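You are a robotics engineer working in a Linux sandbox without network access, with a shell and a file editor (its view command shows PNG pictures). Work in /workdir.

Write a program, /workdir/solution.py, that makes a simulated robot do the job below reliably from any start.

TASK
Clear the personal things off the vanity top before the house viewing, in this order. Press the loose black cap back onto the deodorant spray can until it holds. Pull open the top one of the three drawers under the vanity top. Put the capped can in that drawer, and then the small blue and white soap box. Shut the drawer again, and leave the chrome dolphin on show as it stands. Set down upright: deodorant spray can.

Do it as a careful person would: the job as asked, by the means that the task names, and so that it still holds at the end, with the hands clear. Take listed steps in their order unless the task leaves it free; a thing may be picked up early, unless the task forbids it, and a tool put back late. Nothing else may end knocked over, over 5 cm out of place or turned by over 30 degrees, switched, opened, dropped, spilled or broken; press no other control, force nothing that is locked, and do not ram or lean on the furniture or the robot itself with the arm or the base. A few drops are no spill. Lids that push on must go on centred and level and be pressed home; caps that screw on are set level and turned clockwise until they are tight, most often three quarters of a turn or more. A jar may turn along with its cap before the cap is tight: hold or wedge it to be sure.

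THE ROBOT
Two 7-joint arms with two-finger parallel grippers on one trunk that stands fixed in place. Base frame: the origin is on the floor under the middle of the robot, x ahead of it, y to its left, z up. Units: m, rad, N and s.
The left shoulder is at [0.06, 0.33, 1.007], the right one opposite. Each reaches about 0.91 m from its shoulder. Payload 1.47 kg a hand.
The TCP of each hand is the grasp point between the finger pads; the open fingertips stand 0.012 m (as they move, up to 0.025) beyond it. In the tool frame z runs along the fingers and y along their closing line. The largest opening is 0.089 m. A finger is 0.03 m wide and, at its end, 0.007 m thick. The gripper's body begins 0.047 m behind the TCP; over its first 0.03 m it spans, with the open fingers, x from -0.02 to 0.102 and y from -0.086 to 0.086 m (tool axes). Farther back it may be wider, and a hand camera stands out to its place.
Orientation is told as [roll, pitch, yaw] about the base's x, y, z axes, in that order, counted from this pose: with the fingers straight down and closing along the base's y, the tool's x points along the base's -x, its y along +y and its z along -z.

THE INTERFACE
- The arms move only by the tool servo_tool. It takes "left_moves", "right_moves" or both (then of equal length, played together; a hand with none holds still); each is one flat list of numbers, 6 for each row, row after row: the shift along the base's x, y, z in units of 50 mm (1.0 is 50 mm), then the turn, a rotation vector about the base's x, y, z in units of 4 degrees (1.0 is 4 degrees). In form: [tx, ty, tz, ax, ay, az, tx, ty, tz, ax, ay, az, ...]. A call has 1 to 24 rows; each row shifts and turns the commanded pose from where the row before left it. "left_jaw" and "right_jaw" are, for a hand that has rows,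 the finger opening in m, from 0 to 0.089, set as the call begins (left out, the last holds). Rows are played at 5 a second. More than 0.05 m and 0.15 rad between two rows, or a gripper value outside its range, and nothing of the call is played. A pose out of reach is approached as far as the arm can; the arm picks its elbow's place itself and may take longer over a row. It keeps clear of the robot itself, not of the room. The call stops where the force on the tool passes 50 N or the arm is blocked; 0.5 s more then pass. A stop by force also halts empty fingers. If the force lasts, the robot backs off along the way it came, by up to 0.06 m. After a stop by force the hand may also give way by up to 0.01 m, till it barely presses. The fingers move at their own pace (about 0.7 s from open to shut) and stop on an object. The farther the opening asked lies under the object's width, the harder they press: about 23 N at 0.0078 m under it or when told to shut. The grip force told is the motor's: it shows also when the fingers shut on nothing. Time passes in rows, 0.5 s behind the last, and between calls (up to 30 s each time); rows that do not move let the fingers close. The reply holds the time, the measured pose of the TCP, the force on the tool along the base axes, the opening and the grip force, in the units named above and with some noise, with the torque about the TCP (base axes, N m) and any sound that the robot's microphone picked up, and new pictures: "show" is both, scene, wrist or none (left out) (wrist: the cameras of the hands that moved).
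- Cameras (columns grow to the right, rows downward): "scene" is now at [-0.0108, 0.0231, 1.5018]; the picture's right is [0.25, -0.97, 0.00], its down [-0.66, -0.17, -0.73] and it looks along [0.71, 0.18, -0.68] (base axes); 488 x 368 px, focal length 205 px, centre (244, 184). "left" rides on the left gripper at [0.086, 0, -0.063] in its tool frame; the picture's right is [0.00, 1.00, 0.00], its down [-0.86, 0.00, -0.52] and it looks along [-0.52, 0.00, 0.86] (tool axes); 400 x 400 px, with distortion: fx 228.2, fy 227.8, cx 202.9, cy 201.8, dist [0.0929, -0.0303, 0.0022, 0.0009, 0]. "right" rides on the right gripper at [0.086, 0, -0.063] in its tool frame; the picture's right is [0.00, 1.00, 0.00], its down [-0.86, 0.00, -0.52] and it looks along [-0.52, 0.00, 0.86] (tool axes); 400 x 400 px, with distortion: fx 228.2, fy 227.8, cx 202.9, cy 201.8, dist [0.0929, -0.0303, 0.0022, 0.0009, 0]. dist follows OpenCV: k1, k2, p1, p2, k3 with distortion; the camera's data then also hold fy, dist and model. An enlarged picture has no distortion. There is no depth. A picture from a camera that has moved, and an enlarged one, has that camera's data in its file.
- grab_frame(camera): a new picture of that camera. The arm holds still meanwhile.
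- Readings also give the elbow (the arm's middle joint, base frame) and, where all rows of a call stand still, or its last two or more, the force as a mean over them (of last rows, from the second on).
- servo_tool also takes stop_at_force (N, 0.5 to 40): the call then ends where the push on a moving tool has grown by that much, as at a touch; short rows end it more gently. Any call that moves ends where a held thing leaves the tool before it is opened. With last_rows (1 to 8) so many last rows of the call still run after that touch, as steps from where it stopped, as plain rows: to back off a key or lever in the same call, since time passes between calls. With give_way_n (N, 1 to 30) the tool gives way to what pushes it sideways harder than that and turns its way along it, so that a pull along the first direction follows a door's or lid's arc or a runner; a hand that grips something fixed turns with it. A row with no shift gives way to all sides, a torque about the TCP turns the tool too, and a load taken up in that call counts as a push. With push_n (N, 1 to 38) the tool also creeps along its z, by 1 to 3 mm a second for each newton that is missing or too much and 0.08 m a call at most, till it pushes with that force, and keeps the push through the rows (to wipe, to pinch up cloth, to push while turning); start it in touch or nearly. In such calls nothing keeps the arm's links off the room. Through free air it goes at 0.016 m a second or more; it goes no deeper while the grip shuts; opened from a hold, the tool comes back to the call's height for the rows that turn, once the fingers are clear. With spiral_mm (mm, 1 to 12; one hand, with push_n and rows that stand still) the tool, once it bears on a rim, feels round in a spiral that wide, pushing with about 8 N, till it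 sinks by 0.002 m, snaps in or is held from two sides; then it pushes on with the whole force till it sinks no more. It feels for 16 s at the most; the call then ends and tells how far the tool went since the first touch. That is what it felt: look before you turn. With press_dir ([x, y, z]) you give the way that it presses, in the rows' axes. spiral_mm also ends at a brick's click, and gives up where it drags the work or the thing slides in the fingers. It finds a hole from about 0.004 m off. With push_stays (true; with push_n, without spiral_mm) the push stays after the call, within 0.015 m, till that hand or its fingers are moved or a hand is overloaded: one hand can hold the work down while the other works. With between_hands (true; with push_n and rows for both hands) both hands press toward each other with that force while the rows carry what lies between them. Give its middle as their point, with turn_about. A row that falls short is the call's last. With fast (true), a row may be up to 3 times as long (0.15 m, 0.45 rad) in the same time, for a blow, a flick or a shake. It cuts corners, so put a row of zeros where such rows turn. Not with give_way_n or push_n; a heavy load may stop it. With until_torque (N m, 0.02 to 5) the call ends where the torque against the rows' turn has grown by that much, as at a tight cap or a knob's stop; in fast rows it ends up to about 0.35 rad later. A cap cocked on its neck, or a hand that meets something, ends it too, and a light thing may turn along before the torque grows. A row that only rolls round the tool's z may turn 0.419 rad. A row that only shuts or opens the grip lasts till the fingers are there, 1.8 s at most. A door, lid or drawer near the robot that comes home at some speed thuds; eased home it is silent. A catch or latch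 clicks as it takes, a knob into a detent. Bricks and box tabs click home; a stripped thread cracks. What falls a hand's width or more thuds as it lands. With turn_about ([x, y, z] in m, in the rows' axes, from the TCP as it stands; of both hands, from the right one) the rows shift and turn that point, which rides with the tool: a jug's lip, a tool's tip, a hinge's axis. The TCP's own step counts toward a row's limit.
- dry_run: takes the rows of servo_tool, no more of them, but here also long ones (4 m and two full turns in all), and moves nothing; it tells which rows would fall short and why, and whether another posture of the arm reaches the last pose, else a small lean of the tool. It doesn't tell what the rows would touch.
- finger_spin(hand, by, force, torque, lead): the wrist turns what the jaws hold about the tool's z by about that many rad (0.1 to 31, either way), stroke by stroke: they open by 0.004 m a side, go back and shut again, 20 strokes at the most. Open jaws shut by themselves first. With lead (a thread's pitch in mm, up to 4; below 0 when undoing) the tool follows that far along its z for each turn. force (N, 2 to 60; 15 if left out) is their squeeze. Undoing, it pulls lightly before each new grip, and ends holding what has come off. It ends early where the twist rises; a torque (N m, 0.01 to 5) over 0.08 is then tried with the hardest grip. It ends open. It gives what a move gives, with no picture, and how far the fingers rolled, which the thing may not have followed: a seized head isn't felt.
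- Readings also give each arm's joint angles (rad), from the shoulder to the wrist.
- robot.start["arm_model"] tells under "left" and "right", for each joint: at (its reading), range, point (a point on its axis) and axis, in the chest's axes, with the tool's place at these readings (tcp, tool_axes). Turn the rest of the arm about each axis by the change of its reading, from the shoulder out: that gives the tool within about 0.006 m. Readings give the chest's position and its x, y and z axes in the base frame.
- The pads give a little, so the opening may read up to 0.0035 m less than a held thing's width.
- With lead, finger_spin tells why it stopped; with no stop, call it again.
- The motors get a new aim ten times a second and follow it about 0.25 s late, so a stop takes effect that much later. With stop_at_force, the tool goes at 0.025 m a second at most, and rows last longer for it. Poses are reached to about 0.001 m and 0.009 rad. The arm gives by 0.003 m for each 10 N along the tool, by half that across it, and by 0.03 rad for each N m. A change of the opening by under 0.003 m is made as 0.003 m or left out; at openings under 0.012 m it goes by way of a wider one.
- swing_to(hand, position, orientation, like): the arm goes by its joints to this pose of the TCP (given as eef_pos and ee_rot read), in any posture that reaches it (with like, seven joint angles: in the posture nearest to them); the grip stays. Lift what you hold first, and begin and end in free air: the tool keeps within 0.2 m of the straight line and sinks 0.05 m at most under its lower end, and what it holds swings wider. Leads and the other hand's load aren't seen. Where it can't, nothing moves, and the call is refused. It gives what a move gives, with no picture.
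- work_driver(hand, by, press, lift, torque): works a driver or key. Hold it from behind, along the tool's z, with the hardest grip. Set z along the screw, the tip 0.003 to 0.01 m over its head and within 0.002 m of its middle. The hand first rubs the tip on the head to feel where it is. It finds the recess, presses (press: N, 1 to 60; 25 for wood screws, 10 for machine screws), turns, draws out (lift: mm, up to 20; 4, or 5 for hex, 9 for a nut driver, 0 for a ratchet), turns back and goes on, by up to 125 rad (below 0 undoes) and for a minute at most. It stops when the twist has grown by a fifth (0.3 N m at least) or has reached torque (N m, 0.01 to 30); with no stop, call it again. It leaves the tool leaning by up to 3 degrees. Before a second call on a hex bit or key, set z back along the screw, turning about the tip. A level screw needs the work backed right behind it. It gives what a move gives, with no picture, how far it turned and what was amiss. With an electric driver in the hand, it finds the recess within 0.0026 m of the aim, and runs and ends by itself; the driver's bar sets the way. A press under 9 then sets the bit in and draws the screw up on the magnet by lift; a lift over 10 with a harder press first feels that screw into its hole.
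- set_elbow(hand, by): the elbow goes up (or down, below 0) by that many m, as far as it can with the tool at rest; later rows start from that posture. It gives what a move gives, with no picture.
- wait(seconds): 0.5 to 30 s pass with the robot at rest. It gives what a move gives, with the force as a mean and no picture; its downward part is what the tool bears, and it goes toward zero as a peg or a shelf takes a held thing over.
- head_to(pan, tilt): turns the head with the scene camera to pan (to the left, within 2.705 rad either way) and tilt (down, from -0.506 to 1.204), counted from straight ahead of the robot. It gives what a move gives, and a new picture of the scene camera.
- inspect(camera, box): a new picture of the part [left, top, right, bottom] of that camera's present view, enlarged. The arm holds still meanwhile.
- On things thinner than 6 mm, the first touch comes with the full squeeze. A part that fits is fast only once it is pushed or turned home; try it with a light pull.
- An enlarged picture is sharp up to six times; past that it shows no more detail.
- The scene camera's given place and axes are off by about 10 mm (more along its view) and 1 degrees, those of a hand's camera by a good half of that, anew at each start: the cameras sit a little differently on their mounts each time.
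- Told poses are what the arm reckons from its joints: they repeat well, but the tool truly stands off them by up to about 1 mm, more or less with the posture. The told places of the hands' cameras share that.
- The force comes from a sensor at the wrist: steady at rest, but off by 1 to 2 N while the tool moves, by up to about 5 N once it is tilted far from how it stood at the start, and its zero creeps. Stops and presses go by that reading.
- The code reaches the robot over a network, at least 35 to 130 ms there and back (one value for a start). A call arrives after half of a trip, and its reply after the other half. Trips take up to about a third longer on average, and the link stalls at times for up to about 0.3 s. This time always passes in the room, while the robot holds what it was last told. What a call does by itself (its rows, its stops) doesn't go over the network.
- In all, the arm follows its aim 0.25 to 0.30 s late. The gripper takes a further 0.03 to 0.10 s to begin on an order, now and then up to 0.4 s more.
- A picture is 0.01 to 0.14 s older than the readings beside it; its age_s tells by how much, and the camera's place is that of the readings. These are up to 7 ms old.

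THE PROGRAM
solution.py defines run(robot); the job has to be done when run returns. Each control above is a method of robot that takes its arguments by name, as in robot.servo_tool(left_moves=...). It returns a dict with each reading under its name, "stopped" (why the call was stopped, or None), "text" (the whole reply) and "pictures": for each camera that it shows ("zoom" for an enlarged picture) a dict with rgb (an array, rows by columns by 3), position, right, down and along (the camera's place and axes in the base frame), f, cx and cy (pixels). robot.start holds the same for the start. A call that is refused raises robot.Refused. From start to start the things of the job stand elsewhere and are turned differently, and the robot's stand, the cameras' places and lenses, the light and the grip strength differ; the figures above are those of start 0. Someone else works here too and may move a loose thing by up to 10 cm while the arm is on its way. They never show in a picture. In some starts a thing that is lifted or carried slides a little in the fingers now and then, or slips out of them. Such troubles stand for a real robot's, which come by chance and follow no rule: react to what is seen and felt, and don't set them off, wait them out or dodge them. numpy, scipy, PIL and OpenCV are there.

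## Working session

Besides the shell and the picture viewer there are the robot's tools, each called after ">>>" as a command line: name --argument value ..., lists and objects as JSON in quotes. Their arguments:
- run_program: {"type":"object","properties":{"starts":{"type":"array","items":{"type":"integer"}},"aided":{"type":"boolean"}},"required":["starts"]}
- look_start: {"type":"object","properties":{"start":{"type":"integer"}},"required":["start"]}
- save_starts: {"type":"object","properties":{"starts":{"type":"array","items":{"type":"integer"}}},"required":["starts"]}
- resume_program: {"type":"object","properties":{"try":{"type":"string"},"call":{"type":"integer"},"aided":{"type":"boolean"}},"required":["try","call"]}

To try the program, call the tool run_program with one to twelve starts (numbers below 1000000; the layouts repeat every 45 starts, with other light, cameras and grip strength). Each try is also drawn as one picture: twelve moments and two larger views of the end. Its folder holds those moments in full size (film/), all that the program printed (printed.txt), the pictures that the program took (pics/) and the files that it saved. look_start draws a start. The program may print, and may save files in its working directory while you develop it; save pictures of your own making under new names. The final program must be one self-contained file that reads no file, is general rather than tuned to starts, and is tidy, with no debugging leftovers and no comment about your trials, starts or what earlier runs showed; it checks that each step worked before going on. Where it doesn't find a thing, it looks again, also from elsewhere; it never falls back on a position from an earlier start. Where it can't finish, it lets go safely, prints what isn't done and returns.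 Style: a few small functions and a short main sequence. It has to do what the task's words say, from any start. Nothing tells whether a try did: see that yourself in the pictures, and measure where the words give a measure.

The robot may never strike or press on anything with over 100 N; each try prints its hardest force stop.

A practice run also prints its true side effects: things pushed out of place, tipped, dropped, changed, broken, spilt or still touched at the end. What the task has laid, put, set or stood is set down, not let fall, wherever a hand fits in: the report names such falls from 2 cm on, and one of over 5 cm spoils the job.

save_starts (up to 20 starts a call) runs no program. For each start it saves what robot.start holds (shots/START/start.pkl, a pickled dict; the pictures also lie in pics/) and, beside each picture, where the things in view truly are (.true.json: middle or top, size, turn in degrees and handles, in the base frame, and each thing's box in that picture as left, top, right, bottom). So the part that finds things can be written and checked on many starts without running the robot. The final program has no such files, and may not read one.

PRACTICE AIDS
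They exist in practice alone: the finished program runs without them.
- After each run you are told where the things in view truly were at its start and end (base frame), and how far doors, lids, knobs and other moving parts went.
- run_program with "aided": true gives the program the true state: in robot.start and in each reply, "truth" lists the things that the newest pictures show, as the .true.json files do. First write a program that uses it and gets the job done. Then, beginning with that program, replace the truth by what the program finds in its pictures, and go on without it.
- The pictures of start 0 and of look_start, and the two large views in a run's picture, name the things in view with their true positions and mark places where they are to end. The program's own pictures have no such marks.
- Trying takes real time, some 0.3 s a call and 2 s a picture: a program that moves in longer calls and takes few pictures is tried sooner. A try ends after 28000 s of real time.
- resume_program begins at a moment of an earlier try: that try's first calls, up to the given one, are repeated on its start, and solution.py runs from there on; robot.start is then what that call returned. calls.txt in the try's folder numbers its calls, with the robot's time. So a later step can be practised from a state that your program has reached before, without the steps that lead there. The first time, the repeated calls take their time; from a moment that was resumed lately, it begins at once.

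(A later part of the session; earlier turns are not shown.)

```bash
cd /workdir && cat src/a_base.py src/b_arm.py src/c_room.py src/e_body.py
```

```text
"""Cap the deodorant can, then put it and the soap box away in the vanity's top drawer.

Poses are 4 x 4 matrices in the base frame. The vanity's frame has its origin on the floor
under the top knob, x into the vanity and y to the left along it.
"""
from collections import namedtuple
from contextlib import suppress
from copy import copy
from itertools import product

import cv2
import numpy as np
from scipy.ndimage import map_coordinates, minimum_filter
from scipy.optimize import least_squares, linear_sum_assignment
from scipy.spatial.transform import Rotation

HANDS = ("left", "right")
OPEN = 0.089

# Sizes of the furniture and of the things (m).
TOP_Z, FLOOR_Z, KNOB_Z = 0.85, 0.596, (0.68, 0.47, 0.26)
RADIUS, CAP_H, CAN_H, CAP_SEAT = 0.024, 0.043, 0.154, 0.123
SOAP = np.array([0.092, 0.062, 0.034])
DOLPHIN = np.array([0.139, 0.064, 0.136])
BRUSH = np.array([0.173, 0.014, 0.02])  # as wide as its handle; x points to its head


class Failed(Exception):
    """A step cannot be done this way. The weight tells how much that speaks against trying again."""
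    weight = 1


class Slipped(Failed):
    """A held thing has left the fingers."""
    weight = 0


class Stuck(Failed):
    """A thing was not found from any side, or no way is left to take it where it belongs."""
    weight = 3


# ---------------------------------------------------------------- geometry

def shift(x=0.0, y=0.0, z=0.0):
    pose = np.eye(4)
    pose[:3, 3] = x, y, z
    return pose


def turn(x=0.0, y=0.0, z=0.0):
    pose = np.eye(4)
    pose[:3, :3] = cv2.Rodrigues(np.array([x, y, z], float))[0]
    return pose


def apply(pose, points):
    """The point(s) in the frame of the pose(s)."""
    origin = pose[:3, 3] if pose.ndim == 2 else pose[:, None, :3, 3]
    return np.asarray(points) @ np.swapaxes(pose[..., :3, :3], -1, -2) + origin


def unit(v):
    return v / np.maximum(np.linalg.norm(v, axis=-1, keepdims=True), 1e-12)


def heading(v):
    return np.arctan2(v[1], v[0])


def gap(a, b):
    return np.linalg.norm(a[:3, 3] - b[:3, 3])


def difference(a, b):
    """Shift and rotation vector that lead from pose(s) a to pose(s) b."""
    rotation = b[..., :3, :3] @ np.swapaxes(a[..., :3, :3], -1, -2)
    return b[..., :3, 3] - a[..., :3, 3], Rotation.from_matrix(rotation).as_rotvec()


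def blend(first, last, part):
    """The poses that lie this part of the way from the first ones to the last ones."""
    offset, rotation = difference(first, last)
    poses = first.copy()
    poses[:, :3, :3] = Rotation.from_rotvec(part * rotation).as_matrix() @ first[:, :3, :3]
    poses[:, :3, 3] += part * offset
    return poses


def grid(*axes):
    return np.stack(np.meshgrid(*axes, indexing="ij"), -1).reshape(-1, len(axes))


def around(point, span, step):
    steps = np.arange(-span, span + 1e-6, step)
    return point + grid(steps, steps, [0])


def spins(angles):
    poses = np.tile(np.eye(4), (len(angles), 1, 1))
    poses[:, :3, :3] = Rotation.from_rotvec(np.outer(angles, (0, 0, 1))).as_matrix()
    return poses


def spread_over(places, poses):
    """Each of the poses, shifted to each of the places."""
    poses = np.tile(poses, (len(places), 1, 1, 1))
    poses[..., :3, 3] += places[:, None]
    return poses.reshape(-1, 4, 4)


DOWN = turn(y=np.pi)
FINE_TURNS = spins(np.arange(48) * np.pi / 24)
TURNS = FINE_TURNS[::2]


def aim(point, azimuth, tilt, roll=0.0):
    """Tool pose whose fingers lean from straight down toward azimuth; camera ahead at roll 0."""
    return shift(*point) @ turn(z=azimuth) @ turn(y=-tilt) @ turn(z=np.pi + roll) @ DOWN


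def shifted(poses, offsets):
    poses = poses.copy()
    poses[..., :3, 3] += offsets
    return poses


def at_height(poses, z):
    """The pose(s), raised to z where they are lower."""
    poses = poses.copy()
    poses[..., 2, 3] = np.maximum(poses[..., 2, 3], z)
    return poses


# ---------------------------------------------------------------- arm model

def hand_spheres(jaw):
    """Spheres [x, y, z, radius] in the tool frame that fill the hand at this opening."""
    y, reach = jaw / 2, 0.013 * np.sqrt(max(0.0, 1 - (jaw / OPEN) ** 2))
    side = [(0.008, y + 0.004, reach, 0.007), (-0.008, y + 0.004, reach, 0.007),
            (0.006, y + 0.005, reach - 0.018, 0.009), (-0.006, y + 0.005, reach - 0.018, 0.009),
            (0, y + 0.012, reach - 0.036, 0.012), (0, y + 0.028, reach - 0.052, 0.014),
            (0, y / 2 + 0.034, -0.072, 0.014), (0, 0.024, -0.074, 0.027), (0, 0.02, -0.1, 0.034)]
    middle = [(0, 0, -0.074, 0.027), (0, 0, -0.13, 0.04), (0, 0, -0.165, 0.041),
              (0, 0, -0.205, 0.045), (0, 0, -0.245, 0.05),
              (0.088, 0, -0.076, 0.022), (0.058, 0, -0.105, 0.012), (-0.043, 0, -0.108, 0.025)]
    return np.array(side + [(a, -b, c, r) for a, b, c, r in side] + middle)


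class Arm:
    """Kinematics of one arm, for many postures at once."""

    def __init__(self, start, hand):
        model, chest = start["arm_model"][hand], np.array(start["chest axes"]).T
        self.rest, self.limits = np.array(model["at"]), np.array(model["range"])
        self.points = np.array(model["point"]) @ chest.T + start["chest position"]
        self.axes = unit(np.array(model["axis"]) @ chest.T)
        self.tool = shift(*(chest @ model["tcp"] + start["chest position"]))
        self.tool[:3, :3] = Rotation.from_matrix(chest @ np.array(model["tool_axes"]).T).as_matrix()
        self.twists = np.zeros((7, 4, 4))
        self.twists[:, :3, :3] = np.cross(np.eye(3), self.axes[:, None])
        self.twists[:, :3, 3] = np.cross(self.points, self.axes)
        self.shoulder, self.sign = self.points[0], np.sign(self.axes[0, 2])
        _, _, upper, elbow, wrist, _, _ = self.points
        along = self.axes[4] * np.sign(self.axes[4] @ (wrist - elbow))
        side = -self.axes[5]
        self.spheres = [(1, (upper + self.shoulder) / 2, 0.08), (2, upper, 0.06), (3, elbow, 0.095),
                        (3, wrist - 0.32 * along, 0.065), (3, wrist - 0.24 * along, 0.055),
                        (4, wrist - 0.17 * along, 0.052), (4, wrist - 0.15 * along + 0.05 * side, 0.05),
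                        (4, wrist - 0.11 * along + 0.08 * side, 0.042),
                        (4, wrist - 0.06 * along + 0.085 * side, 0.04),
                        (4, wrist + 0.075 * side, 0.05), (5, wrist, 0.058)]

    def links(self, q):
        """How each link has moved from rest, and the tool's pose."""
        moves, total = [], np.eye(4)
        for twist, angle in zip(self.twists, (q - self.rest).T[:, :, None, None]):
            total = total @ (np.eye(4) + np.sin(angle) * twist + (1 - np.cos(angle)) * (twist @ twist))
            moves.append(total)
        return np.stack(moves, 1), total @ self.tool

    def solve(self, q, goal, rounds):
        """Least joint motion toward the goal poses, as the servo does it. Returns q and its miss."""
        for left in range(rounds, -1, -1):
            moves, tool = self.links(q)
            offset, rotation = difference(tool, goal)
            error = np.hstack([offset, 0.3 * rotation])
            if left:
                axes = np.einsum("nkij,kj->nki", moves[..., :3, :3], self.axes)
                points = np.einsum("nkij,kj->nki", moves[..., :3, :3], self.points) + moves[..., :3, 3]
                jac = np.concatenate([np.cross(axes, tool[:, None, :3, 3] - points), 0.3 * axes], 2)
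                square = jac.transpose(0, 2, 1) @ jac + 1e-4 * np.eye(6)
                step = (jac @ np.linalg.solve(square, error[..., None]))[..., 0]
                q = q + step * np.minimum(1, 0.4 / (np.abs(step).max(1, keepdims=True) + 1e-9))
        return q, np.linalg.norm(error, axis=1)

    def posture(self, goal, swivel=0.0):
        """Elbow-up postures for the goal poses."""
        wrist = goal[:, :3, 3] - 0.25 * goal[:, :3, 2] - self.shoulder
        q = np.tile([0, 0.3, 0, 1.7, 0, 0.8, 0], (len(goal), 1))
        q[:, 0] = self.sign * np.arctan2(wrist[:, 1], wrist[:, 0]) - 0.7 * swivel
        q[:, 2] = swivel
        moves, tool = self.links(q)
        roll = (difference(tool, goal)[1] * (moves[:, 6, :3, :3] @ self.axes[6])).sum(1)
        q[:, 6] += roll
        q, miss = self.solve(q, goal, 18)
        q[:, ::2] = (q[:, ::2] + np.pi) % (2 * np.pi) - np.pi
        return q, miss

    def body(self, q, jaw, load=None):
        """Centres and radii of the spheres that fill the arm, the hand and its load."""
        moves, tool = self.links(q)
        local = np.broadcast_to(hand_spheres(jaw), (len(q),) + hand_spheres(jaw).shape)
        if load is not None:
            local = np.concatenate([local, load], 1)
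        arm = np.stack([moves[:, k, :3, :3] @ p + moves[:, k, :3, 3] for k, p, _ in self.spheres], 1)
        hand = local[..., :3] @ tool[:, :3, :3].transpose(0, 2, 1) + tool[:, None, :3, 3]
        hand[:, len(hand_spheres(jaw)):, 2] += 0.008  # a load may rest on something
        radii = np.concatenate([[r for _, _, r in self.spheres], local[0, :, 3]])
        return np.concatenate([arm, hand], 1), radii


# ---------------------------------------------------------------- what is in the way

FURNITURE = [  # x, y and z ranges in the vanity's frame
    ((0.0, 0.6), (-1.2, 1.2), (0.78, TOP_Z)),       # top
    ((0.015, 0.6), (0.19, 1.2), (0.0, 0.78)),       # cabinet left of, right of and under the drawer
    ((0.015, 0.6), (-1.2, -0.19), (0.0, 0.78)),
    ((0.0, 0.6), (-0.19, 0.19), (0.0, 0.56)),
    ((0.425, 0.6), (-1.2, 1.2), (TOP_Z, 2.0)),      # mirror wall
    ((-1.0, 0.0), (-1.2, -0.54), (0.0, 0.87)),      # side wing, its taps and its wall
    ((-0.5, 0.0), (-1.2, -0.85), (TOP_Z, 1.04)),
    ((-1.5, 0.6), (-1.2, -1.0), (TOP_Z, 2.0)),
    ((0.04, 0.45), (0.28, 0.83), (TOP_Z, 0.87)),    # basin and its taps
    ((0.27, 0.45), (0.42, 0.68), (TOP_Z, 1.02)),
    ((0.2, 0.45), (-1.0, -0.75), (TOP_Z, 1.3)),     # vase and its flowers
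    ((0.05, 0.45), (-1.0, -0.6), (1.3, 2.0)),
    ((-0.45, 0.6), (0.93, 1.4), (0.0, 1.1)),        # chest at the left end
]
DRAWER = [  # the same for the shut drawer: floor, sides, front wall and front panel
    ((0.03, 0.39), (-0.19, 0.19), (0.565, FLOOR_Z)),
    ((0.03, 0.39), (0.177, 0.195), (0.565, 0.705)),
    ((0.03, 0.39), (-0.195, -0.177), (0.565, 0.705)),
    ((0.028, 0.055), (-0.215, 0.215), (0.565, 0.705)),
    ((0.021, 0.041), (-0.215, 0.215), (0.715, 0.78)),
]
PLATE = ((-0.2, 0.162), (-0.462, 0.462), (0.68, 0.74))
TRUNK = [PLATE, ((-0.13, -0.05), (-0.04, 0.04), (0.74, 1.5)), ((-0.15, 0.06), (-0.1, 0.1), (1.42, 1.6))]
SIZES = {"cap": (2 * RADIUS, 2 * RADIUS, CAP_H), "can": (2 * RADIUS, 2 * RADIUS, CAN_H),
         "capped can": (2 * RADIUS, 2 * RADIUS, CAP_SEAT + CAP_H),
         "soap box": SOAP, "dolphin": DOLPHIN, "brush": BRUSH}
ROUND = ("cap", "can", "capped can")

Solid = namedtuple("Solid", "pose half rounding")  # a box whose edges along its z are rounded


def solid(frame, ranges, rounding=0.0):
    low, high = np.array(ranges, float).T
    return Solid(frame @ shift(*(low + high) / 2), (high - low) / 2 - (rounding, rounding, 0), rounding)


def thing_solid(name, pose, margin=0.0):
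    """A thing's pose has its origin in the middle of its foot."""
    x, y, z = SIZES[name]
    rounding = (RADIUS if name in ROUND else 0.02 if name == "dolphin" else 0.004) + margin
    x, y = x / 2 + margin, y / 2 + margin
    return solid(pose, ((-x, x), (-y, y), (-margin, z + margin)), rounding)


def distance(points, body):
    out = np.maximum(np.abs((points - body.pose[:3, 3]) @ body.pose[:3, :3]) - body.half, 0)
    flat = np.maximum(np.hypot(out[..., 0], out[..., 1]) - body.rounding, 0)
    return np.hypot(flat, out[..., 2])


def upright(pose):
    return pose[2, 2] > 0.97


def lying(pose):
    """Whether a thing lies on its side or leans."""
    return bool(abs(pose[2, 2]) < 0.97)


def rolling(name, pose):
    return name in ROUND and lying(pose)


def middle(name, pose):
    return pose[..., :3, 3] + pose[..., :3, 2] * SIZES[name][2] / 2


def height(name, pose):
    x, y, z = np.abs(pose[2, :3]) * SIZES[name]
    return z + (np.hypot(x, y) if name in ROUND else x + y)


def summit(name, pose):
    return middle(name, pose) + (0, 0, height(name, pose) / 2)


def foot(name, pose):
    return middle(name, pose) - (0, 0, height(name, pose) / 2)


def resting(name, pose):
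    """A thing that is turned as in the pose and rests on the level at the origin."""
    return shift(*-foot(name, pose)) @ pose


def in_drawer(pose):
    return bool(pose[2, 3] < TOP_Z - 0.05)


class Room:
    """What is known so far: the vanity's pose, how far the drawer is out, and the loose things."""

    def __init__(self):
        self.vanity, self.out, self.things = None, 0.0, {}
        self.clutter, self.brushes, self.homes = [], [], []  # in the drawer's frame; brushes first lay at homes

    def drawer(self):
        return self.vanity @ shift(-self.out)

    def knob(self):
        return self.drawer() @ shift(z=KNOB_Z[0])

    def ahead(self):
        return heading(self.vanity[:3, 0])

    def place(self, name):
        """Where a thing's middle is in the vanity's frame."""
        return apply(np.linalg.inv(self.vanity), middle(name, self.things[name]))

    def note(self, name, pose):
        """Remember where a thing is, and forget the others that it rules out."""
        for other in ("can", "cap") if name == "capped can" else ("capped can",) if name == "can" else ():
            self.things.pop(other, None)
        self.things[name] = pose

    def forget_top(self):
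        """Forget the things that are to be cleared off the top, before looking for them anew."""
        self.things = {name: pose for name, pose in self.things.items() if in_drawer(pose) or name == "dolphin"}

    def strays(self):
        """The brushes that have been pushed off their places, each with its place."""
        ends = grid((-BRUSH[0] / 2, BRUSH[0] / 2), [0], [0])
        gaps = np.reshape([np.linalg.norm(apply(pose, ends) - apply(home, ends), axis=1).max()
                           for pose in self.brushes for home in self.homes], (len(self.brushes), len(self.homes)))
        return [(self.brushes[i], self.homes[j]) for i, j in zip(*linear_sum_assignment(gaps ** 2))
                if gaps[i, j] > 0.04]

    def pulled(self, first, last):
        """How far a move from one pose to another has drawn the drawer out."""
        return (first - last)[:3, 3] @ self.vanity[:3, 0]

    def slide_to(self, out):
        """Move the drawer, and with it the things inside."""
        along = shift(*(self.out - out) * self.vanity[:3, 0])
        self.things = {name: along @ pose if in_drawer(pose) else pose for name, pose in self.things.items()}
        self.out = out

    def walls(self):
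        return [solid(self.drawer(), ranges) for ranges in DRAWER[1:]]

    def loose(self, skip=()):
        return [body._replace(pose=self.drawer() @ body.pose) for body in self.clutter] + [
            thing_solid(name, pose, 0.01 if name == "dolphin" else 0.003)
            for name, pose in self.things.items() if name not in skip]

    def solids(self, skip=()):
        drawer = [] if "drawer" in skip else [solid(self.drawer(), ranges) for ranges in DRAWER]
        return [solid(self.vanity, ranges) for ranges in FURNITURE] + drawer + self.loose(skip)

    def travel(self):
        """How far the drawer can come out before its front nears the robot's own plate."""
        front = apply(self.vanity, [(0.021, y, 0.71) for y in np.linspace(-0.215, 0.215, 44)])
        plate = solid(np.eye(4), PLATE)
        return next((out for out in np.arange(0.275, 0.1, -0.005)
                     if distance(front - out * self.vanity[:3, 0], plate).min() > 0.008), 0.1)


# ---------------------------------------------------------------- moving

class Body:
    """The robot's controls, in terms of poses."""

    def __init__(self, robot):
        self.robot, self.state, self.heard = robot, dict(robot.start), ""
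        self.arms = {hand: Arm(robot.start, hand) for hand in HANDS}

    def call(self, control, **arguments):
        reply = getattr(self.robot, control)(**arguments)
        self.state.update(reply)
        self.heard += reply.get("heard", "")
        return reply

    def pose(self, hand):
        pose = shift(*self.state[hand + "_eef_pos"])
        pose[:3, :3] = Rotation.from_euler("xyz", self.state[hand + "_ee_rot"]).as_matrix()
        return pose @ DOWN

    def joints(self, hand):
        return np.array(self.state[hand + "_joint angles"])

    def width(self, hand):
        return self.state[hand + "_grip_width"]

    def play(self, hand, rows, **options):
        """Play rows of [shift, rotation vector]; returns why they were stopped, or None."""
        rows = np.asarray(rows) / np.repeat([0.05, np.radians(4)], 3)
        for first in range(0, len(rows), 24):
            options[hand + "_moves"] = rows[first:first + 24].ravel().tolist()
            if self.call("servo_tool", **options)["stopped"]:
                break
        return self.state["stopped"]

    def move(self, hand, goal, step=0.04, **options):
        """Go straight to the goal pose and settle there."""
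        offset, rotation = difference(self.pose(hand), goal)
        count = int(1 + max(np.linalg.norm(offset) / step, np.linalg.norm(rotation) / (3 * step)))
        return self.play(hand, [np.r_[offset, rotation] / count] * count + [np.zeros(6)], **options)

    def grip(self, hand, jaw):
        self.play(hand, np.zeros((3, 6)), **{hand + "_jaw": jaw})
        return self.width(hand)

    def swing(self, hand, q):
        """Go to a posture by the joints, in steps short enough for the tool to stay near a line."""
        arm, first = self.arms[hand], self.joints(hand)
        steps = int(1 + np.abs(q - first)[:6].max() / 1.1)
        for like in np.linspace(first, q, steps + 1)[1:]:
            pose = arm.links(like[None])[1][0] @ DOWN
            self.call("swing_to", hand=hand, position=pose[:3, 3].tolist(), like=like.tolist(),
                      orientation=Rotation.from_matrix(pose[:3, :3]).as_euler("xyz").tolist())
```

```bash
cd /workdir && cat src/f_see.py src/f_find.py
```

```text
# ---------------------------------------------------------------- pictures

TCP_IN_CAMERA = shift(0, 0.041, 0.099)
Edges = namedtuple("Edges", "points along faces")  # samples, the stretch each stands for, the normals beside it


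def blur(image, sigma):
    return cv2.GaussianBlur(image, (0, 0), sigma)


def sample(image, pixels):
    return map_coordinates(image, [pixels[..., 1] - 0.5, pixels[..., 0] - 0.5], order=1, mode="nearest")


def moved(step):
    """A hand camera's step from its told place: a shift, and a turn about the point between the fingers."""
    return shift(*step[:3]) @ TCP_IN_CAMERA @ turn(*step[3:]) @ np.linalg.inv(TCP_IN_CAMERA)


class View:
    """An undistorted picture with its camera's pose (x right, y down, z ahead)."""

    def __init__(self, picture, mount=np.eye(4)):
        self.pose = shift(*picture["position"])
        self.pose[:3, :3] = np.transpose([picture["right"], picture["down"], picture["along"]])
        self.pose = self.pose @ mount
        self.f, self.centre = picture["f"], np.array([picture["cx"], picture["cy"]])
        self.rgb = blur(picture["rgb"].astype(np.float32), 0.8)
        self.gray, self.size = self.rgb.mean(2), np.array(self.rgb.shape[1::-1])
        self.clear = np.ones_like(self.gray)

    def shrunk(self, point, scale):
        """A copy with at most this many pixels per metre at the point."""
        small, factor = copy(self), min(scale / self.scale(point), 1.0)
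        small.rgb, small.gray, small.clear = (
            cv2.resize(image, None, fx=factor, fy=factor, interpolation=cv2.INTER_AREA)
            for image in (self.rgb, self.gray, self.clear))
        small.f, small.centre, small.size = self.f * factor, self.centre * factor, self.size * factor
        return small

    def seen_after(self, step, pose):
        """Where a pose would seem to be if the camera were moved by this step."""
        return self.pose @ np.linalg.inv(self.pose @ moved(step)) @ pose

    def project(self, points):
        local = (points - self.pose[:3, 3]) @ self.pose[:3, :3]
        return local[..., :2] / np.maximum(local[..., 2:], 1e-3) * self.f + self.centre

    def scale(self, point):
        """Pixels per metre at a point."""
        return self.f / max((point - self.pose[:3, 3]) @ self.pose[:3, 2], 1e-3)

    def frames(self, pixels):
        return ((pixels > 2) & (pixels < self.size - 2)).all(-1)

    def shows(self, pixels):
        return self.frames(pixels) & (sample(self.clear, pixels) > 0.9)

    def screened(self, points, solids, margin):
        """Which of the points have one of the solids within the margin of their line of sight."""
        rays = points + np.linspace(0.03, 0.9, 70)[:, None, None] * (self.pose[:3, 3] - points)
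        return np.any([distance(rays, body).min(0) <= margin for body in solids], 0)

    def hide(self, centres, radii):
        """Leave out of account what these spheres cover."""
        for centre, radius in zip(centres, radii):
            if self.scale(centre) * radius < 0.5 * self.f:
                cv2.circle(self.clear, self.project(centre).astype(int).tolist(),
                           int(self.scale(centre) * radius * 1.1) + 2, 0, -1)

    def hide_thing(self, name, pose):
        x, y, z = SIZES[name]
        rim = TURNS[:, :3, 0] * RADIUS if name in ROUND else grid((-x / 2, x / 2), (-y / 2, y / 2), [0])
        pixels = self.project(apply(pose, np.vstack([rim - (0, 0, 0.002), rim + (0, 0, z)]) * (1.12, 1.12, 1)))
        cv2.fillConvexPoly(self.clear, cv2.convexHull(pixels.clip(-9999, 9999).astype(np.int32)), 0)

    def outline(self, edges, poses):
        """Pixels and normals of the edges at the pose(s), and their lengths where they face the camera."""
        turned = np.swapaxes(poses[..., :3, :3], -1, -2)
        points = edges.points @ turned + poses[..., None, :3, 3]
        pixels = self.project(points)
        along = self.project(points + edges.along @ turned) - pixels
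        sight = (self.pose[:3, 3] - points) @ poses[..., :3, :3]
        facing = ((sight[..., None, :] * edges.faces).sum(-1) >= 0).any(-1)
        return pixels, unit(along[..., ::-1] * (1, -1)), np.linalg.norm(along, axis=-1) * facing

    def step(self, pixels, normals):
        """How much the colour changes across the pixels."""
        planes = np.moveaxis(self.rgb, 2, 0)
        change = [sample(plane, pixels + normals) - sample(plane, pixels - normals) for plane in planes]
        return np.sqrt(np.mean(np.square(change), 0))

    def rise(self, pixels, normals):
        return sample(self.gray, pixels + 0.7 * normals) - sample(self.gray, pixels - 0.7 * normals)

    def groove(self, pixels, normals):
        sides = sample(self.gray, pixels + 2.5 * normals), sample(self.gray, pixels - 2.5 * normals)
        return np.minimum(*sides) - sample(self.gray, pixels)


def segment(first, last, count, faces=((0, 0, 0), (0, 0, 0))):
    first, last = np.array(first, float), np.array(last, float)
    return Edges(first + (last - first) * (np.arange(count)[:, None] + 0.5) / count,
                 np.tile((last - first) / count, (count, 1)), np.tile(np.array(faces, float), (count, 1, 1)))


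def joined(parts):
    return Edges(*map(np.concatenate, zip(*parts)))


def finger_edges():
    """The outline of the fully open fingers in the tool frame."""
    lines = [((0.01479, 0.0497, 0.01099), (0.01479, 0.047, 0.01099), 4),
             ((0.01, 0.0444, 0.01232), (-0.01, 0.0444, 0.01232), 10),
             ((-0.01585, 0.0444, 0.007), (-0.01585, 0.0444, -0.02), 10),
             ((0.01479, 0.05116, -0.005), (0.01479, 0.05116, 0.009), 10)]
    mirror = np.array([1, -1, 1])
    return joined([segment(b, a, count) for a, b, count in lines] +
                  [segment(mirror * a, mirror * b, count) for a, b, count in lines])


def fit(view, edges, pose_of, spread, reaches, response, least=3.0):
    """Small steps, expected within `spread`, that lay the edges at pose_of(steps) on those in the picture.

    Also returns each sample's miss in pixels (infinite without an edge) and its length in view.
    """
    steps = np.zeros(len(spread))
    for reach in reaches:
        pixels, normals, lengths = view.outline(edges, pose_of(steps))
        lengths = lengths * view.shows(pixels)
        offsets = np.linspace(-reach, reach, 41)
        strength = response(pixels[:, None] + offsets[:, None] * normals[:, None], normals[:, None])
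        best = (strength * (1 - 0.5 * (offsets / reach) ** 2)).argmax(1)[:, None]
        peak = np.take_along_axis(strength, best, 1)
        crest = np.maximum(strength - 0.6 * peak, 1e-9) * (np.abs(offsets - offsets[best]) < 2)
        targets = pixels + normals * (crest @ offsets / crest.sum(1))[:, None]
        weights = np.sqrt(lengths / (lengths.mean() + 1e-9)) * np.clip(peak[:, 0] / least - 1, 0, 1)

        def misses(trial):
            return ((view.project(apply(pose_of(trial), edges.points)) - targets) * normals).sum(1)

        def costs(trial):
            scaled = misses(trial) * weights * 6 / reach
            return np.r_[np.sign(scaled) * np.sqrt(np.log1p(scaled ** 2)), trial / spread]

        steps = least_squares(costs, steps, x_scale=spread, max_nfev=20).x
    return steps, np.where(peak[:, 0] > least, np.abs(misses(steps)), np.inf), lengths


def measure_mount(view, tool):
    """How the hand's camera truly sits on its mount, from the open fingers in its picture; and a weight."""
    edges, smooth = finger_edges(), blur(np.log(view.gray + 15), 1.5)
    slips = grid(*[np.arange(-34, 35, 2)] * 2)[:, None]
    guesses = []
    for depth in np.arange(-0.018, 0.0181, 0.003):
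        pixels, normals, _ = view.outline(edges, view.seen_after([0, 0, depth, 0, 0, 0], tool))
        outside, inside = (sample(smooth, pixels + slips + side * normals) for side in (3, -3))
        contrast = (outside - inside).mean(1)
        slip = slips[contrast.argmax(), 0] * (TCP_IN_CAMERA[2, 3] - depth) / view.f
        guesses.append((contrast.max(), *-slip, depth, 0, 0, 0))
    guess = np.array(max(guesses)[1:])
    step, misses, _ = fit(view, edges, lambda step: view.seen_after(guess + step, tool),
                          np.repeat([0.008, 0.007], 3), (6, 3, 2), view.rise)
    return guess + step, np.full(6, max(np.minimum(misses, 2).mean(), 0.08) ** -4)




# ---------------------------------------------------------------- finding the vanity

GAPS = joined([segment((0.021, y, 0.2), (0.021, y, 0.76), 28) for y in (0.215, -0.215)] +
              [segment((0.021, -0.2, z), (0.021, 0.2, z), 20) for z in (0.571, 0.375)])


def nudged(vanity, step):
    return vanity @ shift(*step[:2]) @ turn(z=step[2])


def golden(view, size):
    """How much yellower than their surroundings spots of this many pixels are."""
    red, green, blue = np.moveaxis(view.rgb + 10, 2, 0)
    yellow = blur(np.log((red + green) / 2 / blue), size / 5)
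    return cv2.morphologyEx(yellow, cv2.MORPH_TOPHAT, np.ones((int(2 * size) | 1,) * 2))


def find_vanity(view, places, headings):
    """The vanity's pose, from three brass knobs over one of the places and the gaps round the drawers."""
    size = 0.03 * view.scale(places.mean(0) + (0, 0, KNOB_Z[1]))
    gold = blur(cv2.dilate(golden(view, size), np.ones((int(size / 2) | 1,) * 2)), 1)
    pixels = view.project(places[:, None] + np.outer(KNOB_Z, (0, 0, 1)))
    knobs = np.cbrt((sample(gold, pixels) * view.shows(pixels)).prod(1))
    near = np.arange(-0.012, 0.013, 0.004)
    poses = spread_over(places[knobs.argmax()] + grid(near, near, [0]), spins(headings))
    pixels, normals, _ = view.outline(GAPS, poses)
    guess = poses[np.sqrt(np.clip(view.groove(pixels, normals), 0, 20) * view.shows(pixels)).sum(1).argmax()]
    step, misses, lengths = fit(view, GAPS, lambda step: nudged(guess, step), np.array([0.02, 0.02, 0.05]),
                                (4, 2), view.groove, 2.0)
    return nudged(guess, step) if knobs.max() > 0.12 and (misses < 1.5) @ lengths > 0.45 * lengths.sum() else None


def square_up(view, vanity):
    """The vanity's pose and the turn of the hand's camera that together fit the gaps best."""
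    def pose_of(step):
        return view.seen_after(np.r_[0, 0, 0, step[3:]], nudged(vanity, step))

    step, _, _ = fit(view, GAPS, pose_of, np.r_[0.02, 0.02, 0.05, [0.012] * 3], (3, 2, 1.5), view.groove, 2.0)
    return nudged(vanity, step), np.r_[0, 0, 0, step[3:]]


# ---------------------------------------------------------------- finding things

FLOOR_CELLS = grid(np.linspace(0.072, 0.368, 75), np.linspace(-0.156, 0.156, 79), [FLOOR_Z + 0.007])
FLOOR_MAP = 75, 79
DOLPHIN_BODY = [(0.015, 0, 0.01), (-0.02, 0, 0.012), (-0.055, 0, 0.03), (-0.04, 0, 0.06),
                (0.0, 0, 0.115), (0.03, 0, 0.115), (0.055, 0, 0.117)]
BRUSH_SIDE = np.array([(-0.084, 0.003, 0.004), (-0.066, 0.0065, 0.006), (0.011, 0.007, 0.011),
                       (0.048, 0.0115, 0.014), (0.08, 0.025, 0.017)])  # along its handle, ferrule and head


def ring(radius, z, end):
    """A rim: it shows where its side faces the camera, or its end does (upper 1, lower -1, none 0)."""
    out, along = TURNS[:, :3, 0], TURNS[:, :3, 1]
    faces = np.stack([out, np.tile((0, 0, end), (len(out), 1)) if end else out], 1)
    return Edges(radius * out + (0, 0, z), radius * along * np.pi / 12, faces)


def box_edges(half):
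    parts = []
    for a, b, along in (np.roll(np.eye(3), k, 0) for k in range(3)):
        for i, j in grid((-1, 1), (-1, 1)):
            middle, run = (i * a + j * b) * half + (0, 0, SOAP[2] / 2), along * (half - 0.005)
            parts.append(segment(middle - run, middle + run, int(along @ half / 0.005), (i * a, j * b)))
    return parts


def shape(name, distance_from_axis):
    """A thing's edges in its own frame; a round one as they show from the side of its x axis."""
    if name == "soap box":
        stripe = segment((-0.04, -0.003, SOAP[2]), (0.04, -0.003, SOAP[2]), 10, [(0, 0, 1)] * 2)
        return joined(box_edges(SOAP / 2 - (0.0015, 0.001, 0.001)) + [stripe])
    if name == "dolphin":
        base = ring(1, 0.003, 1)
        return Edges(base.points * (0.048, 0.031, 1) - (0.006, 0, 0), base.along * (0.048, 0.031, 1), base.faces)
    if name == "brush":
        left, right = BRUSH_SIDE, BRUSH_SIDE * (1, -1, 1)
        return joined([segment(a, b, int((b - a)[0] / 0.007)) for side in (left, right)
                       for a, b in zip(side, side[1:])] + [segment(left[k], right[k], 3) for k in (2, 3)])
    top = 0.118 if name == "can" else SIZES[name][2] - 0.0025
    sides = [turn(z=way * np.arccos(RADIUS / max(distance_from_axis, RADIUS)))[:2, 0] for way in (1, -1)]
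    parts = [segment((*0.023 * side, 0.002), (*0.023 * side, top), int(top / 0.007)) for side in sides]
    if name == "can":
        parts += [segment((*0.022 * side, 0.121), (*0.0165 * side, 0.14), 5) for side in sides]
        parts += [ring(0.0155, 0.142, 1), ring(0.008, 0.153, 1)]
    else:
        parts += [ring(0.0217, top, 1)] * 2
    seams = {"cap": (), "can": (0.005, 0.118), "capped can": (0.005, 0.118, 0.1225)}[name]
    return joined(parts + [ring(0.0233, z, 0) for z in seams] + [ring(0.0233, 0.001, -1)])


def face_camera(view, name, poses):
    """The poses, those of a round thing spun toward the camera, and the thing's edges."""
    eyes = np.einsum("ni,nij->nj", view.pose[:3, 3] - poses[:, :3, 3], poses[:, :3, :3])
    edges = shape(name, np.median(np.hypot(eyes[:, 0], eyes[:, 1])))
    return poses @ spins(heading(eyes.T)) if name in ROUND else poses, edges


def stances(name):
    """The ways in which a thing can rest on the level: upright first, then tipped."""
    turns = spins(np.arange(40) * np.pi / 20)
    if name in ("dolphin", "brush"):
        return [TURNS if name == "dolphin" else turns]
    if name in ROUND:
        return [np.eye(4)[None], turns @ resting(name, turn(y=np.pi / 2))]
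    tips = turn(x=np.pi), turn(x=np.pi / 2), turn(y=np.pi / 2)
    return [turns] + [turns[:20] @ resting(name, tip) for tip in tips]


def leaning_poses(name, places, walls):
    """Poses over these places in which a round thing leans on one of the walls or, with none, on a low thing."""
    found = []
    for tilt in np.radians(np.r_[20:75:6, 106:161:6] if walls else (70, 77, 103, 110)):
        poses = spread_over(places, FINE_TURNS @ resting(name, turn(y=tilt)))
        if walls:
            poses = poses[np.abs(clearance(name, poses, walls) - 0.002) < 0.008]
            onward = shifted(poses, 0.005 * np.sign(np.cos(tilt)) * unit(poses[:, :3, 2] * (1, 1, 0)))
            poses = poses[clearance(name, poses, walls) - clearance(name, onward, walls) > 0.001]
        found.append(poses)
    return np.concatenate(found)


class Clues:
    """Coarse maps of a picture: which way its edges run, and where it is dark, blue or golden."""

    def __init__(self, view, point):
        self.view = view = view.shrunk(point, 600)
        colour = np.percentile(view.rgb[view.clear >= view.clear.max()], 60, 0)
        tone = np.log((view.rgb + 10) / (colour + 10))
        dy, dx = np.gradient(tone, axis=(0, 1))
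        xx, yy, xy = (blur((a * b).mean(2), 0.8) for a, b in ((dx, dx), (dy, dy), (dx, dy)))
        self.cos, self.sin = (part / (xx + yy + 0.03 ** 2) for part in (xx - yy, 2 * xy))
        self.busy = blur((xx + yy) / (xx + yy + 0.04 ** 2), 4)
        self.dark = blur(np.clip((0.7 - view.gray / colour.mean()) / 0.2, 0, 1), 2)
        self.printed = np.minimum(self.busy / 0.3 + self.dark, 1)
        self.blue = blur(np.clip((tone[..., 2] - tone[..., 0] - 0.2) / 0.4, 0, 1), 2)
        self.gold = blur(np.clip((tone[..., 0] - tone[..., 2] - 0.1) / 0.3, 0, 1), 1)

    def at(self, image, poses, points):
        """The map's values at points of a thing at each pose; middling where they are out of sight."""
        pixels = self.view.project(apply(poses, points))
        return np.where(self.view.shows(pixels), sample(image, pixels), 0.3)

    def colours(self, name, poses):
        """How well the colours fit a thing at each pose, from 0 to 1."""
        if name == "soap box" and upright(poses[0]):
            band, white = (self.at(self.blue, poses, grid((-0.03, -0.01, 0.032), [y], [SOAP[2]])).mean(1)
                           for y in (-0.016, 0.023))
            return np.clip((band - white) / 0.6, 0, 1)
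        if name == "soap box":
            blue = self.at(self.blue, poses, grid((-0.03, 0, 0.03), (-0.02, 0, 0.02), (0.005, 0.03)))
            return 0.7 * np.clip(blue.mean(1) / 0.08, 0, 1)
        if name == "dolphin":
            return np.clip(self.at(self.busy, poses, DOLPHIN_BODY).mean(1) / 0.6, 0, 1) ** 2
        if name == "brush":
            ferrule = self.at(self.gold, poses, grid((0.024, 0.036), [0], [0.013])).mean(1)
            return ferrule * self.at(self.dark, poses, grid((0.06, 0.07), [0], [0.016])).mean(1)
        top = SIZES[name][2]
        black = self.at(self.dark, poses, [(0, 0, top - 0.008)])[:, 0]
        if name != "can":
            return black
        printed = self.at(self.printed, poses, grid([0], [0], np.arange(0, 0.15, 0.02))).mean(1)
        return np.minimum(printed / 0.85, 1) * (1 - 0.3 * black)

    def outlines(self, name, poses):
        """How well the picture's edges follow the thing's at each pose, from 0 to 1."""
        poses, edges = face_camera(self.view, name, poses)
        pixels, normals, lengths = self.view.outline(edges, poses)
        x, y = np.moveaxis(normals, -1, 0)
        follow = sample(self.cos, pixels) * (x * x - y * y) + sample(self.sin, pixels) * 2 * x * y
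        shown = lengths * self.view.shows(pixels)
        return (follow * shown).sum(1) / np.maximum(shown.sum(1), 0.7 * lengths.sum(1))

    def in_sight(self, name, pose):
        """The best score that a thing could get at the pose, for all that the picture shows of it."""
        poses, edges = face_camera(self.view, name, pose[None])
        pixels, _, lengths = self.view.outline(edges, poses[0])
        marks = apply(pose, [(0, 0, SIZES[name][2] / 2), (0, 0, SIZES[name][2] - 0.008)])
        share = self.view.shows(pixels) @ lengths / lengths.sum()
        return min(share / 0.7, 1) * self.view.shows(self.view.project(marks)).all()

    def fittest(self, name, poses):
        colours = self.colours(name, poses)
        keep = np.argsort(-colours)[:40000]
        parts = np.array_split(poses[keep], len(keep) // 2000 + 1)
        scores = colours[keep] * np.concatenate([self.outlines(name, part) for part in parts])
        return scores.max(), poses[keep[scores.argmax()]]

    def best_of(self, name, poses, turnable):
        """The score and the pose of the best match for a thing at or right beside one of the poses."""
        if not len(poses):
            return 0.0, np.eye(4)
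        _, pose = self.fittest(name, poses)
        turns = spins(np.arange(-0.08, 0.09, 0.02) if turnable else [0]) @ resting(name, pose)
        return self.fittest(name, spread_over(around(foot(name, pose), 0.003, 0.001), turns))

    def best(self, name, places, stance):
        """The same for a thing in one stance at one of the places."""
        places = places[self.view.frames(self.view.project(places + middle(name, stance[0])))]
        if len(places):
            rough = self.colours(name, spread_over(places, stance[::3])).reshape(len(places), -1).max(1)
            places = places[(rough > 0.4 * rough.max()) & (rough > 0.1)]
        return self.best_of(name, spread_over(places, stance), len(stance) > 1)


def refine(view, name, pose, propped=False):
    """A resting thing's pose, fitted to the picture's edges; its slope too if it may be propped up."""
    spun, edges = face_camera(view, name, pose[None])
    view, across = view.shrunk(pose[:3, 3], 1500), unit(np.cross((0, 0, 1), pose[:3, 2]))
    reach, turnable = 0.005 * view.scale(pose[:3, 3]), name not in ROUND or lying(pose)
    spread = np.array([0.005, 0.005, 0.002 * propped, 0.1 * turnable, 0.1 * propped]) + 1e-5

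    def pose_of(step):
        place = foot(name, pose) + (step[0], step[1], max(step[2], -0.002))
        return shift(*place) @ resting(name, turn(z=step[3]) @ turn(*step[4] * across) @ spun[0])

    step, _, _ = fit(view, edges, pose_of, spread, reach / np.array([1, 2, 4]) + 1, view.step, 6.0)
    return pose_of(step) @ np.linalg.inv(spun[0]) @ pose


def which_way_up(view, pose):
    """The cap's pose, turned end for end if the end that shows says so: the hollow one is much darker."""
    closed = (view.pose[:3, 3] - middle("cap", pose)) @ pose[:3, 2] > 0
    end = ring(0.015, CAP_H * closed, 0).points
    hollow = np.median(sample(view.gray, view.project(apply(pose, end)))) < 0.17 * np.percentile(view.gray, 60)
    return pose @ shift(z=CAP_H) @ turn(y=np.pi) if hollow == closed else pose


def find_clutter(view, drawer, solids):
    """The cells of the drawer's floor that are in plain sight, and those of them that something lies on."""
    cells = apply(drawer, FLOOR_CELLS)
    pixels = view.project(cells)
    seen = view.shows(pixels) & ~view.screened(cells, solids, 0.006)
    floor = sample(np.log(blur(view.gray, 1) + 10), pixels).reshape(FLOOR_MAP)
    marked = np.abs(floor - cv2.medianBlur(floor, 5)) + np.hypot(*np.gradient(floor)) > 0.08
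    closed = cv2.morphologyEx(marked.astype(np.uint8), cv2.MORPH_CLOSE, np.ones((3, 3)))
    return seen.reshape(FLOOR_MAP), cv2.erode(closed, np.ones((3, 3))) > 0


def clutter_solids(marked):
    """Low boxes, in the drawer's frame, that cover the marked cells of its floor; narrow ones are lower."""
    count, labels = cv2.connectedComponents(marked.astype(np.uint8))
    boxes = []
    for cells in (FLOOR_CELLS[labels.ravel() == k] for k in range(1, count) if (labels == k).sum() > 25):
        frame = turn(z=heading(np.linalg.eigh(np.cov(cells.T))[1][:, -1]))
        cells = np.array(sorted((cells @ frame[:3, :3]).tolist()))
        for part in np.array_split(cells, int(1 + np.ptp(cells[:, 0]) / 0.045)):
            (x0, y0, _), (x1, y1, _) = part.min(0) - 0.003, part.max(0) + 0.003
            boxes.append(solid(frame, ((x0, x1), (y0, y1), (FLOOR_Z, FLOOR_Z + min(0.6 * (y1 - y0), 0.025)))))
    return boxes
```

```bash
cd /workdir && cat src/f_eyes.py; cat devtail.py
```

```text
# ---------------------------------------------------------------- looking

SURE = {"cap": 0.55, "can": 0.56, "capped can": 0.56,    # least score of a match
        "soap box": 0.38, "dolphin": 0.2, "brush": 0.3}


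def best_match(maps, names, places, strictness, walls=None):
    """The name and pose of whichever thing shows best at one of the places; the pose is None if none does.

    Given a list of walls, even an empty one, the capped can is also tried leaning.
    """
    found = [(*clues.best(name, places, stance), name)
             for clues in maps for name in names for stance in stances(name)]
    score, pose, name = max(found, key=lambda match: match[0])
    if walls is not None and name == "capped can" and score < 0.75 * strictness ** 2:
        leaning = maps[0].best_of(name, leaning_poses(name, places, walls), True)
        score, pose = leaning if leaning[0] > score + 0.05 else (score, pose)
    return name, pose if score > strictness * SURE[name] else None


class Eyes:
    """Takes pictures and enters what they show into the room."""

    def __init__(self, body, room):
        self.body, self.room = body, room
        self.lenses = {hand: View(body.state["pictures"][hand]) for hand in HANDS}
        self.tools = {hand: body.pose(hand) for hand in HANDS}
        self.mounts = {hand: [] for hand in HANDS}
        self.marked = np.zeros(FLOOR_MAP, bool)

    def mount(self, hand):
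        steps, weights = zip(*self.mounts[hand])
        return np.average(steps, 0, weights)

    def look(self, hand, points=None):
        """A hand camera's whole view, or the part of it that holds the points, enlarged."""
        lens, tool = self.lenses[hand], self.body.pose(hand)
        box = np.r_[0, 0, lens.size]
        if points is not None:
            pixels = lens.project(apply(self.tools[hand] @ np.linalg.inv(tool), points))
            half = np.clip(np.ptp(pixels, axis=0).max() / 2, 34, lens.size.min() / 2)
            centre = np.clip((pixels.min(0) + pixels.max(0)) / 2, half, lens.size - half)
            box = np.r_[centre - half, centre + half]
        picture = self.body.call("inspect", camera=hand, box=box.round().astype(int).tolist())["pictures"]["zoom"]
        if points is None and (self.body.width(hand) > OPEN - 0.001 or not self.mounts[hand]):
            self.mounts[hand].append(measure_mount(View(picture), tool))
        view, spheres = View(picture, moved(self.mount(hand))), hand_spheres(self.body.width(hand))
        view.hide(apply(tool, spheres[:, :3]), spheres[:, 3])
        return view

    def spot_vanity(self):
        """Find the vanity roughly with the head's camera."""
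        places = grid(np.arange(0.2, 1.0, 0.005), np.arange(-0.8, 0.8, 0.005), [0])
        for pan, tilt in ((-0.22, 0.8), (0.3, 0.85), (-0.7, 0.85), (0.0, 1.0)):
            view = View(self.body.call("head_to", pan=pan, tilt=tilt)["pictures"]["scene"])
            self.room.vanity = find_vanity(view, places, np.arange(-1.3, 1.3, 0.03))
            if self.room.vanity is not None:
                return
        raise Failed("the drawers were not found")

    def measure_vanity(self, hand):
        room, view = self.room, self.look(hand)
        headings = room.ahead() + np.arange(-0.15, 0.15, 0.015)
        pose = find_vanity(view, around(room.vanity[:3, 3], 0.08, 0.003), headings)
        if pose is None:
            raise Failed("the drawers were not made out from close by")
        room.vanity, trim = square_up(view, pose)
        self.mounts[hand].append((self.mount(hand) + trim, np.array([0, 0, 0, 1e5, 1e5, 0])))

    def measure_drawer(self, hand):
        """Read off its knob how far out the nearly shut drawer is."""
        view, knob, outs = self.look(hand), self.room.vanity @ shift(z=KNOB_Z[0]), np.arange(-0.02, 0.1, 0.001)
        gold = golden(view, 0.03 * view.scale(knob[:3, 3]))
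        self.room.slide_to(outs[sample(gold, view.project(apply(knob, np.outer(outs, (-1, 0, 0))))).argmax()])

    def examine(self, hand, name, pose, names):
        """Look closely where a thing seems to be; note which of the names it is and how it rests."""
        view = self.look(hand, middle(name, pose) + grid(*[(-1, 1)] * 3) * (max(SIZES[name]) / 2 + 0.015))
        for other in set(self.room.things) - set(names) - {"dolphin"} if name == "dolphin" else ():
            view.hide_thing(other, self.room.things[other])
        unsure = name in ("can", "capped can") and (in_drawer(pose) or lying(pose))
        places = around(foot(name, pose), *(0.048, 0.004) if unsure else (0.018, 0.003))
        walls = self.room.walls() * in_drawer(pose) if unsure else None
        name, pose = best_match([Clues(view, pose[:3, 3])], names, places, 1, walls)
        if pose is not None:
            pose = refine(view, name, pose, lying(pose) and (bool(walls) or abs(pose[2, 2]) > 0.1))
            self.room.note(name, which_way_up(view, pose) if name == "cap" else pose)

    def search(self, hand, maps, places, kinds, walls=None):
        """Pick out one kind of thing after another, leaving aside what the earlier ones cover."""
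        for names in kinds:
            name, pose = best_match(maps, names, places, 0.75, walls)
            if pose is not None:
                self.examine(hand, name, pose, names)
            for name in set(names) & set(self.room.things):
                for clues in maps:
                    clues.view.hide_thing(name, self.room.things[name])

    def survey_top(self, hand):
        """Find on the top, in two enlarged halves, whatever is not known to be in the drawer."""
        vanity, things = self.room.vanity, self.room.things
        maps = []
        for ys in (-0.58, -0.08), (-0.18, 0.29):
            corners = apply(vanity, grid((0, 0.42), ys, (TOP_Z, TOP_Z + 0.04)))
            maps.append(Clues(self.look(hand, corners), corners.mean(0)))
        places = apply(vanity, grid(np.arange(0.012, 0.425, 0.004), np.arange(-0.58, 0.28, 0.004), [TOP_Z]))
        stowed = {name for name, pose in things.items() if in_drawer(pose)}
        kinds = [names for names in (("can", "capped can"), ("soap box",)) if stowed.isdisjoint(names)]
        self.search(hand, maps, places, kinds)
        self.search(hand, maps, places, [("dolphin",)] if "capped can" in things else [("cap",), ("dolphin",)])

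    def survey_drawer(self, hand, names):
        """Find the named things in the drawer, and whatever else lies on its floor."""
        room, drawer, view = self.room, self.room.drawer(), self.look(hand)
        places = apply(drawer, grid(np.arange(0.07, 0.37, 0.005), np.arange(-0.16, 0.161, 0.005), [FLOOR_Z]))
        clues, room.clutter, room.brushes = Clues(view, places.mean(0)), [], []
        self.search(hand, [clues], places, [(name,) for name in names], room.walls())
        seen, marked = find_clutter(view, drawer, room.solids())
        self.marked = np.where(seen, marked, self.marked)
        room.clutter = clutter_solids(self.marked)
        for _ in range(2):
            _, pose = best_match([clues], ["brush"], places, 1)
            if pose is not None:
                clues.view.hide_thing("brush", pose)
                room.brushes.append(np.linalg.inv(drawer) @ pose)
        room.homes = room.homes or room.brushes

    def track(self, hand, name, load=None):
        """The pose of a thing that the hand is close to; where it can be seen, it must be about where it was."""
        view, old = self.look(hand), self.room.things[name]
        if load:
            view.hide_thing(load.name, self.body.pose(hand) @ np.linalg.inv(load.hold))
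        parts = apply(old, shape(name, 1.0).points) + (0, 0, 0.004)
        view.hide(parts[view.screened(parts, self.room.walls(), 0.0)], [0.01] * len(parts))
        clues = Clues(view, middle(name, old))
        if clues.in_sight(name, old) < 0.6:
            return old
        angles = np.zeros(1) if name in ROUND and not lying(old) else np.arange(-0.45, 0.5, 0.09)
        turns = spins(angles) @ resting(name, old)
        score, pose = clues.best(name, around(foot(name, old), 0.012, 0.003), turns[np.abs(angles) < 0.1])
        rival, _ = clues.best(name, around(foot(name, old), 0.045, 0.003), turns)
        if score < max(0.75 * SURE[name] * clues.in_sight(name, old), rival - 0.2):
            raise Failed(f"the {name} is no longer where it was")
        self.room.note(name, refine(view, name, pose))
        return self.room.things[name]

# ======== development only ========
import pickle,sys,traceback,time
LOG=[];NOTE=[];JOB=[]
def note(*a): NOTE.append(f"{JOB[0].body.state['t']:.0f} "+' '.join(str(x) for x in a))
def wrap(cls,name,after):
    f=getattr(cls,name) if cls else globals()[name]
    def g(*a,**k):
        r=f(*a,**k);after(r,*a,**k);return r
    setattr(cls,name,g) if cls else globals().__setitem__(name,g)
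wrap(Hands,'__init__',lambda r,s,robot:JOB.append(s))
def _call(r,s,control,**a):
    if control in('inspect','head_to'):
        J=JOB[0];cam=a.get('camera','scene');fr=sys._getframe(2);st=[]
        while fr and len(st)<3:
            if fr.f_code.co_name not in('g','look','<listcomp>','<lambda>'): st.append(fr.f_code.co_name+(' '+str(fr.f_locals['name']) if 'name' in fr.f_locals and not st else ''))
            fr=fr.f_back
        M=J.eyes.mounts.get(cam)
        LOG.append(dict(name=st[0],cam=cam,pic=r['pictures'].get('zoom') or r['pictures'][cam],state={k:v for k,v in s.state.items() if k not in('pictures','text','truth','arm_model')},truth=r.get('truth'),
          vanity=J.room.vanity,out=J.room.out,things=dict(J.room.things),load=J.load and tuple(J.load),brushes=[tuple(b) for b in J.room.clutter],
          mount=moved(J.eyes.mount(cam)) if M else np.eye(4)))
    if r.get('stopped') and 'as much as was asked' not in r['stopped']: note('STOP',r['stopped'][:150]);print(' STOP',s.state['t'],r['stopped'][:120])
    if r.get('heard'): note('heard',r['heard'])
    for k in r:
        if 'reach' in k or 'short' in k: note('REACH',k,r[k])
    if control=='servo_tool' and 'push_n' in a: note('push',a['push_n'],[np.round(r[h+'_force'],1) for h in HANDS if h+'_moves' in a])
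wrap(Body,'call',_call)
def _best(r,s,name,poses,turnable): LOG[-1].setdefault('scores',[]).append((name,round(float(r[0]),2),r[1]))
wrap(Clues,'best_of',_best)
def _note(r,s,name,pose):
    V=np.linalg.inv(s.vanity)@pose;e=''
    for t in (LOG[-1]['truth'] or []):
        if t['name']=={'cap':'lid','can':'deodorant can','capped can':'deodorant can','dolphin':'chrome dolphin'}.get(name,name): e=f"err {((middle(name,pose)-t['centre'])[:2]*1e3).round()} tilt {t['tilt']}"
    note(f'#{len(LOG)-1}',LOG[-1]['name'],'->',name,foot(name,V).round(3),V[2,2].round(1),max([x[1] for x in LOG[-1].get('scores',[]) if x[0]==name] or [0]),e)
wrap(Room,'note',_note)
wrap(Room,'slide_to',lambda r,s,out: note('out',round(out,4)) if sys._getframe(2).f_code.co_name!='slide_with' else 0)
wrap(Hands,'lower',lambda r,s,pose,above:note('lower',round(r,4),((s.pose()-pose)[:3,3]*1e3).round(1)))
for n in('carry','drag','slide'):
    wrap(Planner,n,lambda r,s,*a,n=n:note(n,a[0],r and (r.hand,round(float(r.cost),1),[round(float(lean(r.poses[k])),2) for k in('pick','place','touch','hook','grip') if k in r.poses])))
_init=Failed.__init__
def _failed(s,*a):
    _init(s,*a);note('FAILED',*a);print(' trouble',JOB[0].body.state['t'],f'#{len(LOG)-1}',str(a[0])[:100])
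Failed.__init__=_failed
_run=run
def run(robot):
    t=time.time()
    try: _run(robot)
    except Exception: traceback.print_exc(file=sys.stdout)
    print(' t',JOB[0].body.state['t'],'pics',len(LOG),f'real {time.time()-t:.0f}')
    pickle.dump(LOG,open('log.pkl','wb'));open('notes.txt','w').write('\n'.join(NOTE)+'\n')
```

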